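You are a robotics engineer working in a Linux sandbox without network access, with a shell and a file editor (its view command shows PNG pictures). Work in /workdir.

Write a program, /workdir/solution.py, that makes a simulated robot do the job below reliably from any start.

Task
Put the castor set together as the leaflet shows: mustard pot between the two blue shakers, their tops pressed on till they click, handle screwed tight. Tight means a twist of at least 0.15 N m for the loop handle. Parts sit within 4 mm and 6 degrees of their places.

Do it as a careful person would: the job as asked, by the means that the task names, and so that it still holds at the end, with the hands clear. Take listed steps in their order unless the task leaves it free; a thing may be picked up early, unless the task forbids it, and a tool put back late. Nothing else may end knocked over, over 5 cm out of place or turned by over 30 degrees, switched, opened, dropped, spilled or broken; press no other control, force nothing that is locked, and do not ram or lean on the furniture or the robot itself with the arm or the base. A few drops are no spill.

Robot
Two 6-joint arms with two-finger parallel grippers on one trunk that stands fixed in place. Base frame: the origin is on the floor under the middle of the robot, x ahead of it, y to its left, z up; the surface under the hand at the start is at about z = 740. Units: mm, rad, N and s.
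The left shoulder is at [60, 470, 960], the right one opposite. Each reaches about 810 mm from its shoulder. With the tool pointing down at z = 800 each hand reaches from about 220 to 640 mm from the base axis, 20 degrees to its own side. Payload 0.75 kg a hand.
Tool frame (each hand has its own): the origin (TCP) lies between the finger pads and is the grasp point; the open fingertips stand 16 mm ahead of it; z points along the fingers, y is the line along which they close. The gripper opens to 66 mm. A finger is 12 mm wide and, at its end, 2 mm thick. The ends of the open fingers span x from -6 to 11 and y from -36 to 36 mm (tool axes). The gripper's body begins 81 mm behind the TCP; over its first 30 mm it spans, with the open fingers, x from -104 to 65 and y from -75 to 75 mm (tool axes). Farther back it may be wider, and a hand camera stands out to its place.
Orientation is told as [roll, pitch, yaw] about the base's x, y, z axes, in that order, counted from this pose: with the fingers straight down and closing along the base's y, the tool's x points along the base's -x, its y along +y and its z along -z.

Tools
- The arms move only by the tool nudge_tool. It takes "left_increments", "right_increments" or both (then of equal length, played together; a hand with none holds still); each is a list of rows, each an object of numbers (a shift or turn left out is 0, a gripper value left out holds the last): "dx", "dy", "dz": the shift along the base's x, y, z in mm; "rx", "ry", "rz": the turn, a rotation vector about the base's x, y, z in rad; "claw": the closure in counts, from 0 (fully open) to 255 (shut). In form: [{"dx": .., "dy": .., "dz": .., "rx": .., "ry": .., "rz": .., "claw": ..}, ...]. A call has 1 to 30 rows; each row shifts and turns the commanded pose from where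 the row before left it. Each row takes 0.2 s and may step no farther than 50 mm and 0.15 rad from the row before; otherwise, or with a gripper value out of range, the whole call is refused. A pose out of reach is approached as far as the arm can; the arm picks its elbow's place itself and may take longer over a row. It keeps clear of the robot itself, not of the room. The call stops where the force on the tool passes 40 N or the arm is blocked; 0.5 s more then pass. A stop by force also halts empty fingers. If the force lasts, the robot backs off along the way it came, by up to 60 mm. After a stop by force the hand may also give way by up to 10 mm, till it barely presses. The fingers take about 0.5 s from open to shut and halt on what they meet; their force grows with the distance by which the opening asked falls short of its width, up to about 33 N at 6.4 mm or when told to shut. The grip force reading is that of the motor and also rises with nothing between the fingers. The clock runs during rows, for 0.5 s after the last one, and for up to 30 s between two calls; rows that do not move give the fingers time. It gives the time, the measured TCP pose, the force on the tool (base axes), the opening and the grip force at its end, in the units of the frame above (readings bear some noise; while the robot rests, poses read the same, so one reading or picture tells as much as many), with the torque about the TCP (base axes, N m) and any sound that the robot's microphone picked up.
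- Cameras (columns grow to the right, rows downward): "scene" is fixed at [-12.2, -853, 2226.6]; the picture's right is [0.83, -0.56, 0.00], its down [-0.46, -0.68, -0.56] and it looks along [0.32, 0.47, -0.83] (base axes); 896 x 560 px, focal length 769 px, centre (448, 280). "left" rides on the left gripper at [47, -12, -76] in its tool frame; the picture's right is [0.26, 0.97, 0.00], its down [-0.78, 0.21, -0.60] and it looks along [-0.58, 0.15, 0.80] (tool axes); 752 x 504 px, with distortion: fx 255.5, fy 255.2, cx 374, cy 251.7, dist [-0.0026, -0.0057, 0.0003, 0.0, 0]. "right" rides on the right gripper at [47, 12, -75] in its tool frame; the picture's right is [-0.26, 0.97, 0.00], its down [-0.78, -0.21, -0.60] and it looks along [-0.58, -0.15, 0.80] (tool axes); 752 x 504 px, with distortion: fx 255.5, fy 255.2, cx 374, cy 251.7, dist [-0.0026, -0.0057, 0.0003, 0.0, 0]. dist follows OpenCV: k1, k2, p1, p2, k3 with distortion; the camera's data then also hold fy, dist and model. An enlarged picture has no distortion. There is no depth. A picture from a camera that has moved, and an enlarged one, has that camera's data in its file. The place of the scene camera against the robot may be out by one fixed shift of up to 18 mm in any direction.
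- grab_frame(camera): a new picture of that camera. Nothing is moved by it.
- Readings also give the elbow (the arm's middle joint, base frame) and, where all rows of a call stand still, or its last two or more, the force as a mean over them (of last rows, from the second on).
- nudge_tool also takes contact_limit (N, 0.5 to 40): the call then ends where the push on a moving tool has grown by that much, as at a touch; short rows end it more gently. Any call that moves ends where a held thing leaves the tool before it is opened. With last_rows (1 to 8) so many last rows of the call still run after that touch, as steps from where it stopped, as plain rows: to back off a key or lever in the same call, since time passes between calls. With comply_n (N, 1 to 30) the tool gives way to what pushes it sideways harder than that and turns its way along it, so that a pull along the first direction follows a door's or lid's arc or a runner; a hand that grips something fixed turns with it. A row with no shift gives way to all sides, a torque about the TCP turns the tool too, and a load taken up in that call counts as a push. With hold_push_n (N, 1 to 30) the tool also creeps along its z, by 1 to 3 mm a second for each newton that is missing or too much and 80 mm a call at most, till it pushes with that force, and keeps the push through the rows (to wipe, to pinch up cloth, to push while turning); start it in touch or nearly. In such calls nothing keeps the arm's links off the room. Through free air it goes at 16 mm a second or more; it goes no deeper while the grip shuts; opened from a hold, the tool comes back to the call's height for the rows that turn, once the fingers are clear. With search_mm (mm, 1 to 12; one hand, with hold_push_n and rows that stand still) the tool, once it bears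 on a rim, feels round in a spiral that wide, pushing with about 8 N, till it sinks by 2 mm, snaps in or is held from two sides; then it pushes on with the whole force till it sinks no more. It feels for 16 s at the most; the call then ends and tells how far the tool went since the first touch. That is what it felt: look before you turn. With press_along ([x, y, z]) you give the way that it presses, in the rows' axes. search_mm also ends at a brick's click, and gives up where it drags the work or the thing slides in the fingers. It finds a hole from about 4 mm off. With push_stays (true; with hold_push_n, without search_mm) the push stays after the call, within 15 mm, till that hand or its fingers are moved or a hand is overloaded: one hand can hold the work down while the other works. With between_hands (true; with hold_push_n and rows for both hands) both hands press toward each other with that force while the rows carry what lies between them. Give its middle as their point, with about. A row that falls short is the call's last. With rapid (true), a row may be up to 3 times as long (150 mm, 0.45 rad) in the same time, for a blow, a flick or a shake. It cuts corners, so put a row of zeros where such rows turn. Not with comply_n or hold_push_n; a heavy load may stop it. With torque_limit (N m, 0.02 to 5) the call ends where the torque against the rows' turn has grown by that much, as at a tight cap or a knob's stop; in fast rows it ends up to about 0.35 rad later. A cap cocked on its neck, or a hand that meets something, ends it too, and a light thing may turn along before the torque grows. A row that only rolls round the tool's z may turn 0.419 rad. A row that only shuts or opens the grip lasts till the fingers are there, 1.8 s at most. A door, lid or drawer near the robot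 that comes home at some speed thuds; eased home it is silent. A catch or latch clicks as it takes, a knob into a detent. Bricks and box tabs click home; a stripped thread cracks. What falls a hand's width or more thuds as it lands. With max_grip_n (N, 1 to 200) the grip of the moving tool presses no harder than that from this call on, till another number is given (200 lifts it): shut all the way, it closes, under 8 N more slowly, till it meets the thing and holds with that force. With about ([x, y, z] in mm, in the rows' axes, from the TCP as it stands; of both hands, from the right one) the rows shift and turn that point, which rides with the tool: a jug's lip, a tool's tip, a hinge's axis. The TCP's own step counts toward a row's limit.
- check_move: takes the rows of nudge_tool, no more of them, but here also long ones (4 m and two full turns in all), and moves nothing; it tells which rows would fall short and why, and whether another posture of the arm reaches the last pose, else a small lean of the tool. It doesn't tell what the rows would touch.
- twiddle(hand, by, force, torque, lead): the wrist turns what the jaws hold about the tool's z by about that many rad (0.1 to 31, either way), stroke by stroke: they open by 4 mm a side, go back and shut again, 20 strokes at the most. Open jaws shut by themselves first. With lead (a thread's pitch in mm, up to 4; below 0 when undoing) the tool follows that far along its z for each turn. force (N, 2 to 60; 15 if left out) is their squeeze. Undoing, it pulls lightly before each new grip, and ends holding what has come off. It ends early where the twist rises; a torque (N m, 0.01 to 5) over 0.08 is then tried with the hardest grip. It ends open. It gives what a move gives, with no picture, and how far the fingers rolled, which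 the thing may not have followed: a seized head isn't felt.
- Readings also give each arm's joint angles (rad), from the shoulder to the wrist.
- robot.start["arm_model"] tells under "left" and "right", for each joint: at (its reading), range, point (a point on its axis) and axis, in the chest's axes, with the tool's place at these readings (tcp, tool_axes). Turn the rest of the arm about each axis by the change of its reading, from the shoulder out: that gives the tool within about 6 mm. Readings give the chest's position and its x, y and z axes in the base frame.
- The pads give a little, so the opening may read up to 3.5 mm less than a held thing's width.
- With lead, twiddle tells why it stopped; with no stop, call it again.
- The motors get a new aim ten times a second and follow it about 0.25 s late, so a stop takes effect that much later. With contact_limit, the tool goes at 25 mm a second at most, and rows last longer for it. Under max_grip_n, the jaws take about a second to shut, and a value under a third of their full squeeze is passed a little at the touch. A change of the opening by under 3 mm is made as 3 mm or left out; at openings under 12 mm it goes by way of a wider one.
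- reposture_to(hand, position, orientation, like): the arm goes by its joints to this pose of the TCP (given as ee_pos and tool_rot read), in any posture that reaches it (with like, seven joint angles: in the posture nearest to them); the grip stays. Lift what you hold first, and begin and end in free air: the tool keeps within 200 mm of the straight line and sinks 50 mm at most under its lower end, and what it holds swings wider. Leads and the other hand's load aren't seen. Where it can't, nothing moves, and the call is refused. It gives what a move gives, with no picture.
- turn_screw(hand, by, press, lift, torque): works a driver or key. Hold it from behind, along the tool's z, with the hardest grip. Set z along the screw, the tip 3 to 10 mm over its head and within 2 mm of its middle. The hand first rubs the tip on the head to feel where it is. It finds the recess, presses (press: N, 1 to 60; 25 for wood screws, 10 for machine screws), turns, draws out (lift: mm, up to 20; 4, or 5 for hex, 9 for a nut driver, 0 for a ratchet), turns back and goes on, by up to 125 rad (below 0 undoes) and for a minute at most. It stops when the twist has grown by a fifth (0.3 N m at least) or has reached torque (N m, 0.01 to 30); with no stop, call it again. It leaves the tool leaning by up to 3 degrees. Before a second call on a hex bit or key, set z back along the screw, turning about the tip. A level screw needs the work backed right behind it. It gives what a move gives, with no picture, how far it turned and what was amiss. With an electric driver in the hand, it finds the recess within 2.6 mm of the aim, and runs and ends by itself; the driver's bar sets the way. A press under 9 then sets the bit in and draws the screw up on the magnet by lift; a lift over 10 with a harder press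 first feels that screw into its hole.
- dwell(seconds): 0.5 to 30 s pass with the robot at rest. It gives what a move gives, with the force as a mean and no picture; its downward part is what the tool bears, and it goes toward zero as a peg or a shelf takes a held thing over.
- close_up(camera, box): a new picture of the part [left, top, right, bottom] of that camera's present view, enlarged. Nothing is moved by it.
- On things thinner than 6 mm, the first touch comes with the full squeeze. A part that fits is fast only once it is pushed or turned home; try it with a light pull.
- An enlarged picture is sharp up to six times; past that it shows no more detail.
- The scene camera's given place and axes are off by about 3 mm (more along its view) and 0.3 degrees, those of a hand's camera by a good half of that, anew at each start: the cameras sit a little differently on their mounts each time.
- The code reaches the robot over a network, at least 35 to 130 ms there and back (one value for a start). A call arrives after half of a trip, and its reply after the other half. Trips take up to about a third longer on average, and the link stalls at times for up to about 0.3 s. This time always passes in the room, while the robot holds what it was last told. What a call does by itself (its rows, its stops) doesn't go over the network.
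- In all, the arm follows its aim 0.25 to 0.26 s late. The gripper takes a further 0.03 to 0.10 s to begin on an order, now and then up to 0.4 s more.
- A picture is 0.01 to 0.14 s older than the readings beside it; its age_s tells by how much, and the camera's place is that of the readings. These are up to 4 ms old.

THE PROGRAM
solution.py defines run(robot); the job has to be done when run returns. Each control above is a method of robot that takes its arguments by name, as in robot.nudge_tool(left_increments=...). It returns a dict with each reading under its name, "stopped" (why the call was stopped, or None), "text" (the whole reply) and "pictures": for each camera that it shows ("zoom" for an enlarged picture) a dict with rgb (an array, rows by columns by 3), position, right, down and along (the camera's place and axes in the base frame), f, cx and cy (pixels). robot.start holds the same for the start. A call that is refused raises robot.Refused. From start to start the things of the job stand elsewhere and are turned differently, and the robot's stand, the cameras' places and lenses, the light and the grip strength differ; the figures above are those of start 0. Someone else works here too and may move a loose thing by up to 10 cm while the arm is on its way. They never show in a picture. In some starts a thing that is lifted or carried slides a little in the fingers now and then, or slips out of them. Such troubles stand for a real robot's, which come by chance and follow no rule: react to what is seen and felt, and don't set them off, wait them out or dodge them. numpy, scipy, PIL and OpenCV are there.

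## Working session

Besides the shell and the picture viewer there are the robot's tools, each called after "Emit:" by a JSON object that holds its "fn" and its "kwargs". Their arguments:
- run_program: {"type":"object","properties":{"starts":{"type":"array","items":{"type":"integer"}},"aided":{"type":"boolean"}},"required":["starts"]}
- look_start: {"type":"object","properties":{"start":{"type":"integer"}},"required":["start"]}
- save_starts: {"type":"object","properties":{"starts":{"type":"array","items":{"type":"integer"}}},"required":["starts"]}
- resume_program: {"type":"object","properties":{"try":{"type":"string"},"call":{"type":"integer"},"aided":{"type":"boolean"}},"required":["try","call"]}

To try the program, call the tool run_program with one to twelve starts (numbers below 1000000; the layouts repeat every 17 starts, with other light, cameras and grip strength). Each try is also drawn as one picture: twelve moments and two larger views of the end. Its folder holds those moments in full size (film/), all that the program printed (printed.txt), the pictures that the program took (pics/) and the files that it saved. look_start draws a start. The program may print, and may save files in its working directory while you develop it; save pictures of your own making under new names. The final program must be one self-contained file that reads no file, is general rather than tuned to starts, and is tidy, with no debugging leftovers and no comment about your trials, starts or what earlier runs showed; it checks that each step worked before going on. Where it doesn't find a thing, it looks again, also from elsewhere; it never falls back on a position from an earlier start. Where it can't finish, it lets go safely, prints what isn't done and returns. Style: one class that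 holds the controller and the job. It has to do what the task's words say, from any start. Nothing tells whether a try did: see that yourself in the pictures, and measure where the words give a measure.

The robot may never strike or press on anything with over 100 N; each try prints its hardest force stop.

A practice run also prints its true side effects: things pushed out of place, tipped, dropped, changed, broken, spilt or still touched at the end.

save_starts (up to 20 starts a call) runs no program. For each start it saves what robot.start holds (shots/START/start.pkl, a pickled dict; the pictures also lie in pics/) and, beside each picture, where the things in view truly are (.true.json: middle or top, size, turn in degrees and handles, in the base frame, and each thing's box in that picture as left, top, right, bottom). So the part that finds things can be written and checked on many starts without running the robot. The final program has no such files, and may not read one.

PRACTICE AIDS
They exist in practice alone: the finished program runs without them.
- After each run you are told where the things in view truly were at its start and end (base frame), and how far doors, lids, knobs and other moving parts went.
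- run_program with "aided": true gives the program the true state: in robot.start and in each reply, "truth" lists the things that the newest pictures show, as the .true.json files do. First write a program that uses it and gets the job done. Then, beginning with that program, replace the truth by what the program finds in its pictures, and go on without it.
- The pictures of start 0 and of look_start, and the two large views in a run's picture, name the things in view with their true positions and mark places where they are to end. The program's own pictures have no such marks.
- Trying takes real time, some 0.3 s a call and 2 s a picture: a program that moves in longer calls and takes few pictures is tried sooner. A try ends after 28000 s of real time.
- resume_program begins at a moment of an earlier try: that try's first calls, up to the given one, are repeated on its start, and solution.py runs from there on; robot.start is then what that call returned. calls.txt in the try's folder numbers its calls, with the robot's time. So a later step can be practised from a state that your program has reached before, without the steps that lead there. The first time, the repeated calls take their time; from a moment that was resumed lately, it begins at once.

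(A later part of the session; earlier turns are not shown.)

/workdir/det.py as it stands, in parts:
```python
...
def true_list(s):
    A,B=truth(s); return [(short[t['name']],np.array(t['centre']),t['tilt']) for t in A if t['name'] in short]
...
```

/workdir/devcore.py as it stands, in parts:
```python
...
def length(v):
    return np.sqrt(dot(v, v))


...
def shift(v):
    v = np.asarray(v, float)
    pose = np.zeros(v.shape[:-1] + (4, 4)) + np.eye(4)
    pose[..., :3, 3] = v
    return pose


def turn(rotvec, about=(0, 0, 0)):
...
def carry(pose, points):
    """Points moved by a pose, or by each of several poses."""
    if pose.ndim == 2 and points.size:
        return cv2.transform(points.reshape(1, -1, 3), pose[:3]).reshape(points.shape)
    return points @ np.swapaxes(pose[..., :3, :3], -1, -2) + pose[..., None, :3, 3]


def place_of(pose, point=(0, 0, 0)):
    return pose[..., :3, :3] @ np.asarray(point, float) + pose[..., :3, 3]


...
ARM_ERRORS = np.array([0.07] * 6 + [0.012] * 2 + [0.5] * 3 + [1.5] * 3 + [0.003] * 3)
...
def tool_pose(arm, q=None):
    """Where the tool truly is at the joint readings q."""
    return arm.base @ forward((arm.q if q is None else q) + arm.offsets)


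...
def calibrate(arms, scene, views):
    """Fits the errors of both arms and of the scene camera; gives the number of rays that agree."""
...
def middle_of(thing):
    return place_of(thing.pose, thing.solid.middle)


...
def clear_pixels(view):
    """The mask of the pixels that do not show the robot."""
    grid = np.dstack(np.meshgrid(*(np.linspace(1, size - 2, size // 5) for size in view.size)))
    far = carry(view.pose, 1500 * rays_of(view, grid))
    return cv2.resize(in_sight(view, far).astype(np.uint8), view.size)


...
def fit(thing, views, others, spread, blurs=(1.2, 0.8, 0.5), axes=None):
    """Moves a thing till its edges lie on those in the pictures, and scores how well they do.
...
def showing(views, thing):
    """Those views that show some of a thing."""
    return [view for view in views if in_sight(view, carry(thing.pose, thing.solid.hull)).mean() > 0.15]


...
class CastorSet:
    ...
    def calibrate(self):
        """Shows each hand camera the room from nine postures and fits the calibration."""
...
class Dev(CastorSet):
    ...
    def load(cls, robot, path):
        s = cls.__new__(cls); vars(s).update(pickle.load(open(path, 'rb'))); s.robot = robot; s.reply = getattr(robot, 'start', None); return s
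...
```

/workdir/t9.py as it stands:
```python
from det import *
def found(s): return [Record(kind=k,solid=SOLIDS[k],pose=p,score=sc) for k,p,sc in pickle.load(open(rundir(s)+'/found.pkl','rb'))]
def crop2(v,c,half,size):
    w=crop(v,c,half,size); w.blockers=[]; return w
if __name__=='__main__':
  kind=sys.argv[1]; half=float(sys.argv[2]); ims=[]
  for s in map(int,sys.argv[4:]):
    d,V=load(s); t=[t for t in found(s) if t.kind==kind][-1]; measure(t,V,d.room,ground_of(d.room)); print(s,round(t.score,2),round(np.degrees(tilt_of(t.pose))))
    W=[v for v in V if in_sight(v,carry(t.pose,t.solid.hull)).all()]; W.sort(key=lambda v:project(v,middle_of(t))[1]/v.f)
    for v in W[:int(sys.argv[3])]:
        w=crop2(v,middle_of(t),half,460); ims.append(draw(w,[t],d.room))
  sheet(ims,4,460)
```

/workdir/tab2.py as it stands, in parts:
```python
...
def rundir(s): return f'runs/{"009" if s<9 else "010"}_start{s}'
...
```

View /workdir/v/a.png

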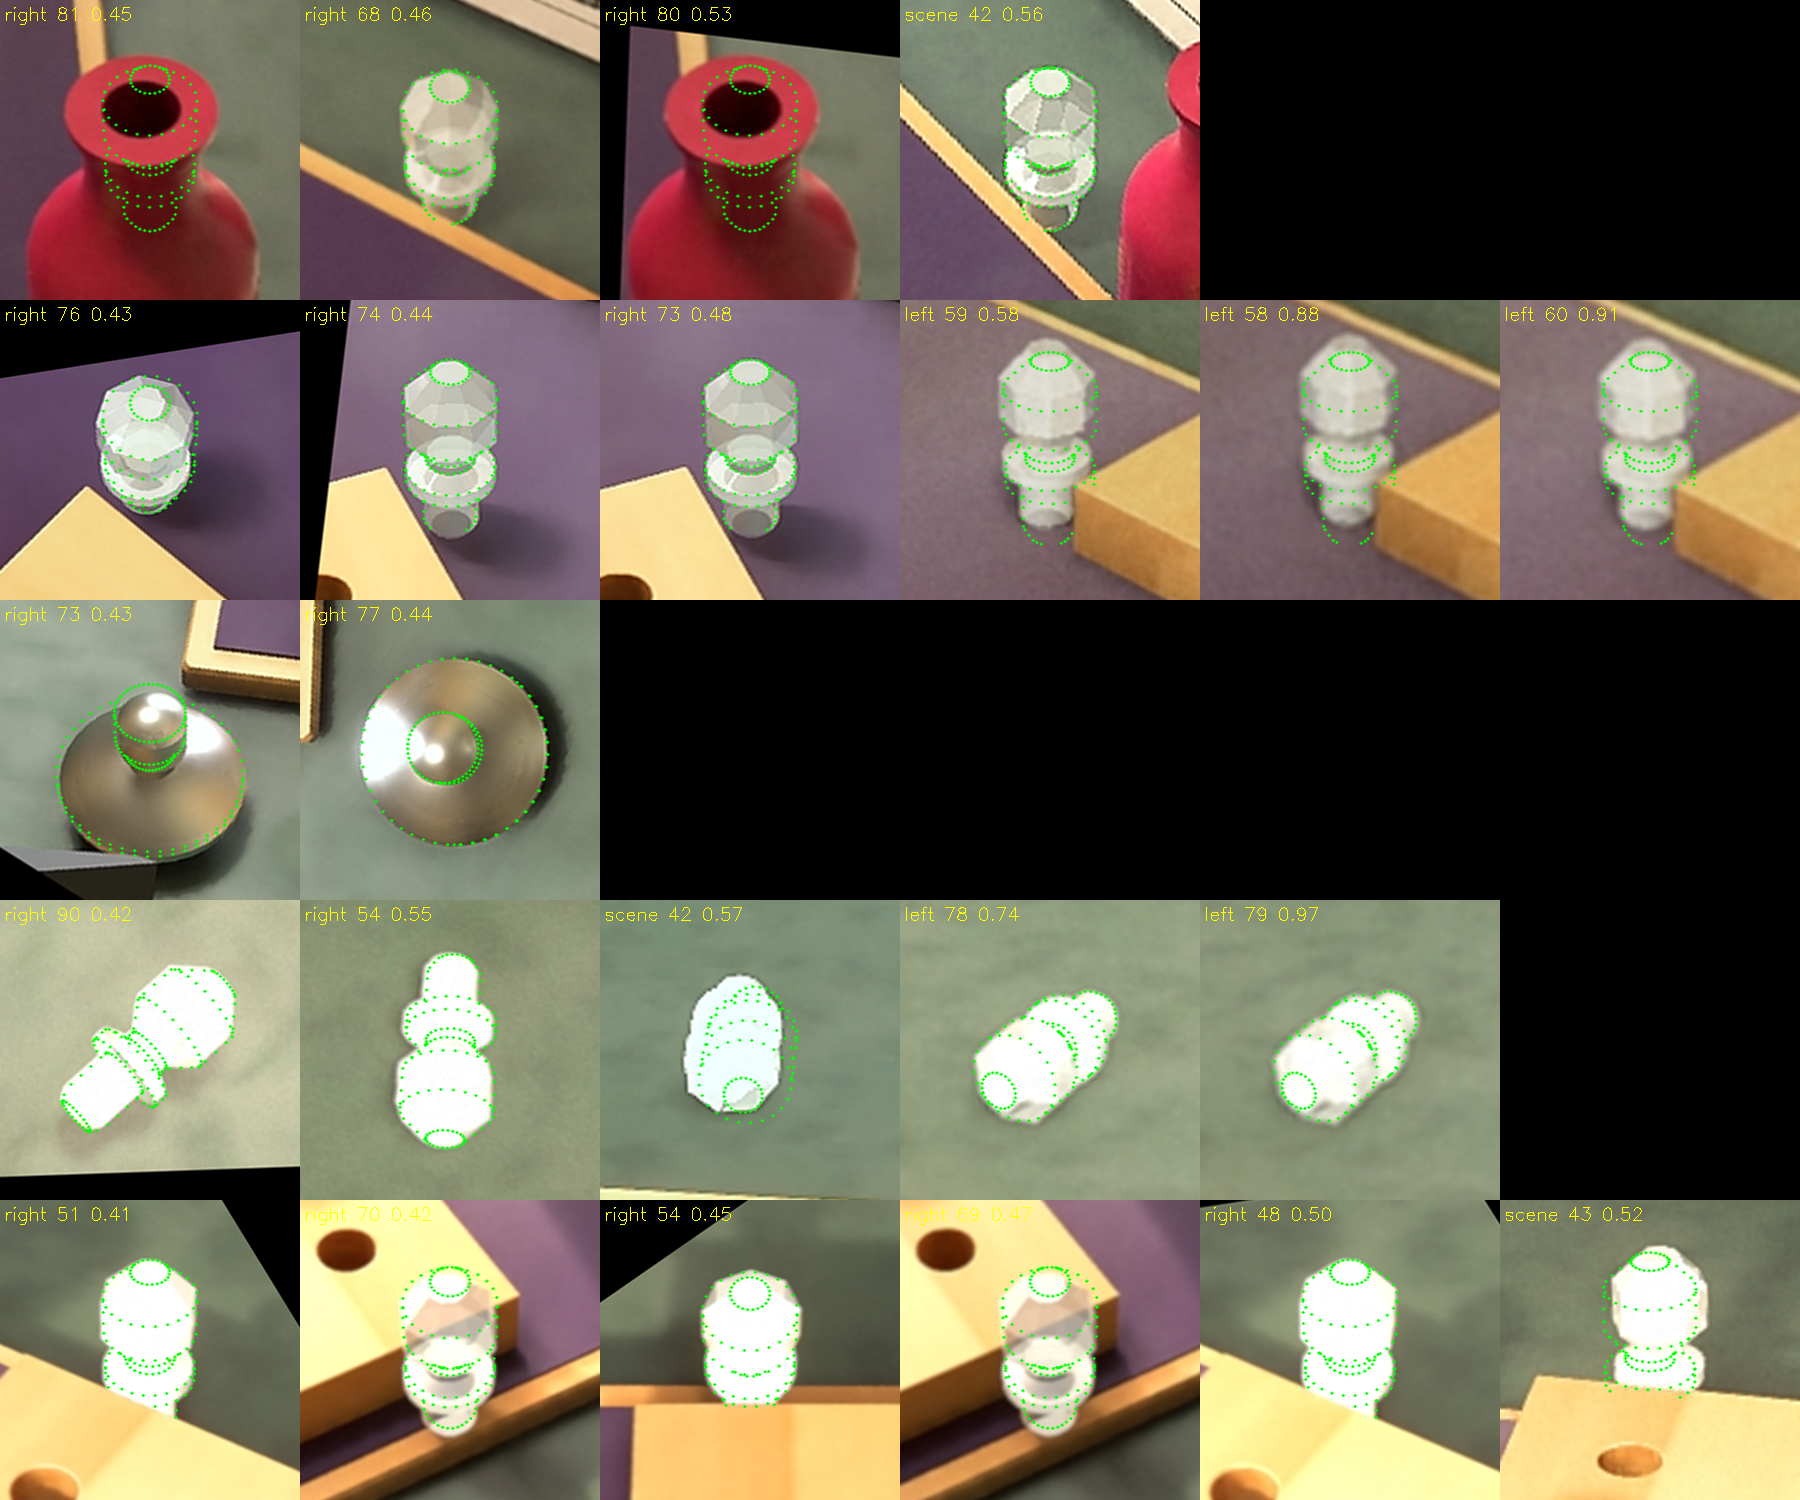

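```bash
cd /workdir; cat > t12.py <<'E'
from t9 import *
import devcore as C
def robust_rigid(A,B):
    a,b=A.mean(0),B.mean(0); R=Rotation.align_vectors(B-b,A-a)[0]; return shift(b)@turn(R.as_rotvec())@shift(-a)
for s in map(int,sys.argv[1:]):
    d,V=load(s); F=found(s); T=true_list(s)
    K=[]
    for n in d.cal:
        v=pickle.load(open(f'{rundir(s)}/views/{n:04d}.pkl','rb')); v.clear=None; v.clear=clear_pixels(v); K.append(v)
    feats={}; ff=find_features
    def cached(v):
        if v.n not in feats: feats[v.n]=ff(v)
        return feats[v.n]
    C.find_features=cached
    old={v.n:v.pose for v in V}
    for name,bs,views in (('base.5',.5,K),('base4',4,K),('base.5+tiles',.5,K+V),('base4+tiles',4,K+V)):
        C.ARM_ERRORS[8:11]=bs; t0=time.time()
        n=calibrate(d.arms,d.scene,views); t1=time.time()-t0
        for v in V: a=d.arms.get(v.camera); v.pose=tool_pose(a,v.q)@a.mount if a else d.scene.pose
        W=[v for v in V if v.camera!='scene']
        P=np.array([[0,0,250.],[60,0,250],[0,60,250]])
        G=robust_rigid(np.concatenate([carry(old[v.n],P) for v in W]),np.concatenate([carry(v.pose,P) for v in W]))
        G2=[]
        for t in F:
            u=Record(**vars(t)); u.pose=G@t.pose; G2.append(u)
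        for u in G2: fit(u,showing(V,u),[o for o in G2 if o is not u],2*np.r_[1,1,1,u.solid.turns])
        A=np.array([middle_of(u) for u in G2 if u.kind not in('frame','handle')]); B=np.array([min(T,key=lambda x:np.linalg.norm(x[1]-m))[1] for m in A])
        e=carry(robust_rigid(A,B),A)-B
        print(s,name,n,'%.0fs'%t1,'score %.3f'%np.mean([u.score for u in G2]),'shape err %.2f'%np.median(length(e)),'off',np.median(A-B,0),*[place_of(a.base)-a.shoulder for a in d.arms.values()],flush=True)
E
export OMP_NUM_THREADS=1 OPENBLAS_NUM_THREADS=1; (python3 t12.py 12 4 14 > o1.txt 2>&1 & python3 t12.py 1 13 15 > o2.txt 2>&1; wait); cat o1.txt o2.txt
```

```text
12 base.5 1991 9s score 0.449 shape err 1.25 off [ 0.11 -6.47  4.31] [-0.08  0.1  -0.  ] [ 0.1  -0.08  0.02]
12 base4 2004 7s score 0.451 shape err 0.90 off [-0.27 -3.18  4.19] [-2.72  3.07 -0.08] [ 3.75 -2.18  1.05]
12 base.5+tiles 6627 28s score 0.476 shape err 1.04 off [ 0.27 -5.15  3.23] [-0.11  0.2   0.01] [ 0.13 -0.18 -0.  ]
12 base4+tiles 6657 24s score 0.477 shape err 0.68 off [-0.05 -0.88  2.52] [-3.32  3.24  0.21] [ 4.55 -2.57  0.59]
4 base.5 1323 8s score 0.467 shape err 1.61 off [0.46 6.69 0.91] [ 0.07 -0.08  0.05] [-0.08  0.07 -0.05]
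4 base4 1368 5s score 0.507 shape err 0.69 off [-1.93  1.93  0.04] [ 3.7  -1.01  1.57] [-4.3   1.14 -0.79]
4 base.5+tiles 4625 21s score 0.531 shape err 0.47 off [-0.56  4.74  0.06] [ 0.16 -0.26  0.08] [-0.18  0.26 -0.07]
4 base4+tiles 4644 16s score 0.545 shape err 0.54 off [-2.37  1.12 -0.04] [ 4.14 -1.94  2.36] [-4.7   2.17 -1.73]
14 base.5 2089 10s score 0.420 shape err 0.74 off [ 3.36 -3.77  4.64] [-0.02  0.06  0.01] [ 0.03 -0.06 -0.01]
14 base4 2087 7s score 0.420 shape err 0.66 off [ 3.74 -2.98  4.32] [-0.51  0.8   0.64] [ 0.87 -0.4  -0.23]
14 base.5+tiles 6832 31s score 0.520 shape err 0.54 off [ 3.78 -3.15  3.86] [-0.02  0.08 -0.  ] [ 0.03 -0.08  0.01]
14 base4+tiles 6843 25s score 0.519 shape err 0.52 off [ 4.12 -2.54  4.14] [-0.49  0.59  0.14] [ 0.76 -0.19  0.3 ]
1 base.5 1974 11s score 0.469 shape err 0.67 off [ 0.2  -5.36  3.19] [-0.08 -0.01 -0.03] [0.06 0.03 0.03]
1 base4 1988 7s score 0.492 shape err 0.70 off [ 0.01 -2.11  3.59] [-3.34  0.38 -0.42] [2.44 0.87 0.41]
1 base.5+tiles 4922 30s score 0.533 shape err 0.73 off [-0.73 -5.23  0.18] [-0.12 -0.19 -0.02] [0.1  0.22 0.03]
1 base4+tiles 4934 23s score 0.540 shape err 0.46 off [-0.04 -1.59  1.23] [-3.71 -0.16 -0.24] [2.82 1.44 0.69]
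13 base.5 2581 10s score 0.417 shape err 1.14 off [1.61 3.25 6.47] [ 0.02 -0.08  0.01] [-0.01  0.08 -0.  ]
13 base4 2574 7s score 0.409 shape err 1.11 off [1.19 3.48 6.35] [ 0.73 -1.02  0.39] [-0.55  1.25  0.34]
13 base.5+tiles 8030 33s score 0.464 shape err 0.70 off [0.46 2.42 6.44] [ 0.04 -0.33  0.03] [-0.03  0.34 -0.02]
13 base4+tiles 8034 29s score 0.463 shape err 0.74 off [0.04 2.01 6.74] [ 1.12 -0.72  0.79] [-0.85  1.02 -0.13]
15 base.5 1847 11s score 0.486 shape err 0.48 off [4.98 2.78 2.33] [0.06 0.08 0.  ] [-0.06 -0.09  0.  ]
15 base4 1839 8s score 0.507 shape err 0.55 off [ 3.49 -0.13  2.32] [1.81 0.9  0.46] [-1.87 -1.67 -0.1 ]
15 base.5+tiles 6434 32s score 0.506 shape err 0.55 off [5.   2.74 1.07] [ 0.05  0.32 -0.01] [-0.06 -0.34  0.02]
15 base4+tiles 6473 25s score 0.517 shape err 0.53 off [3.66 0.29 1.56] [1.5  1.45 0.  ] [-1.64 -2.34  0.54]
```

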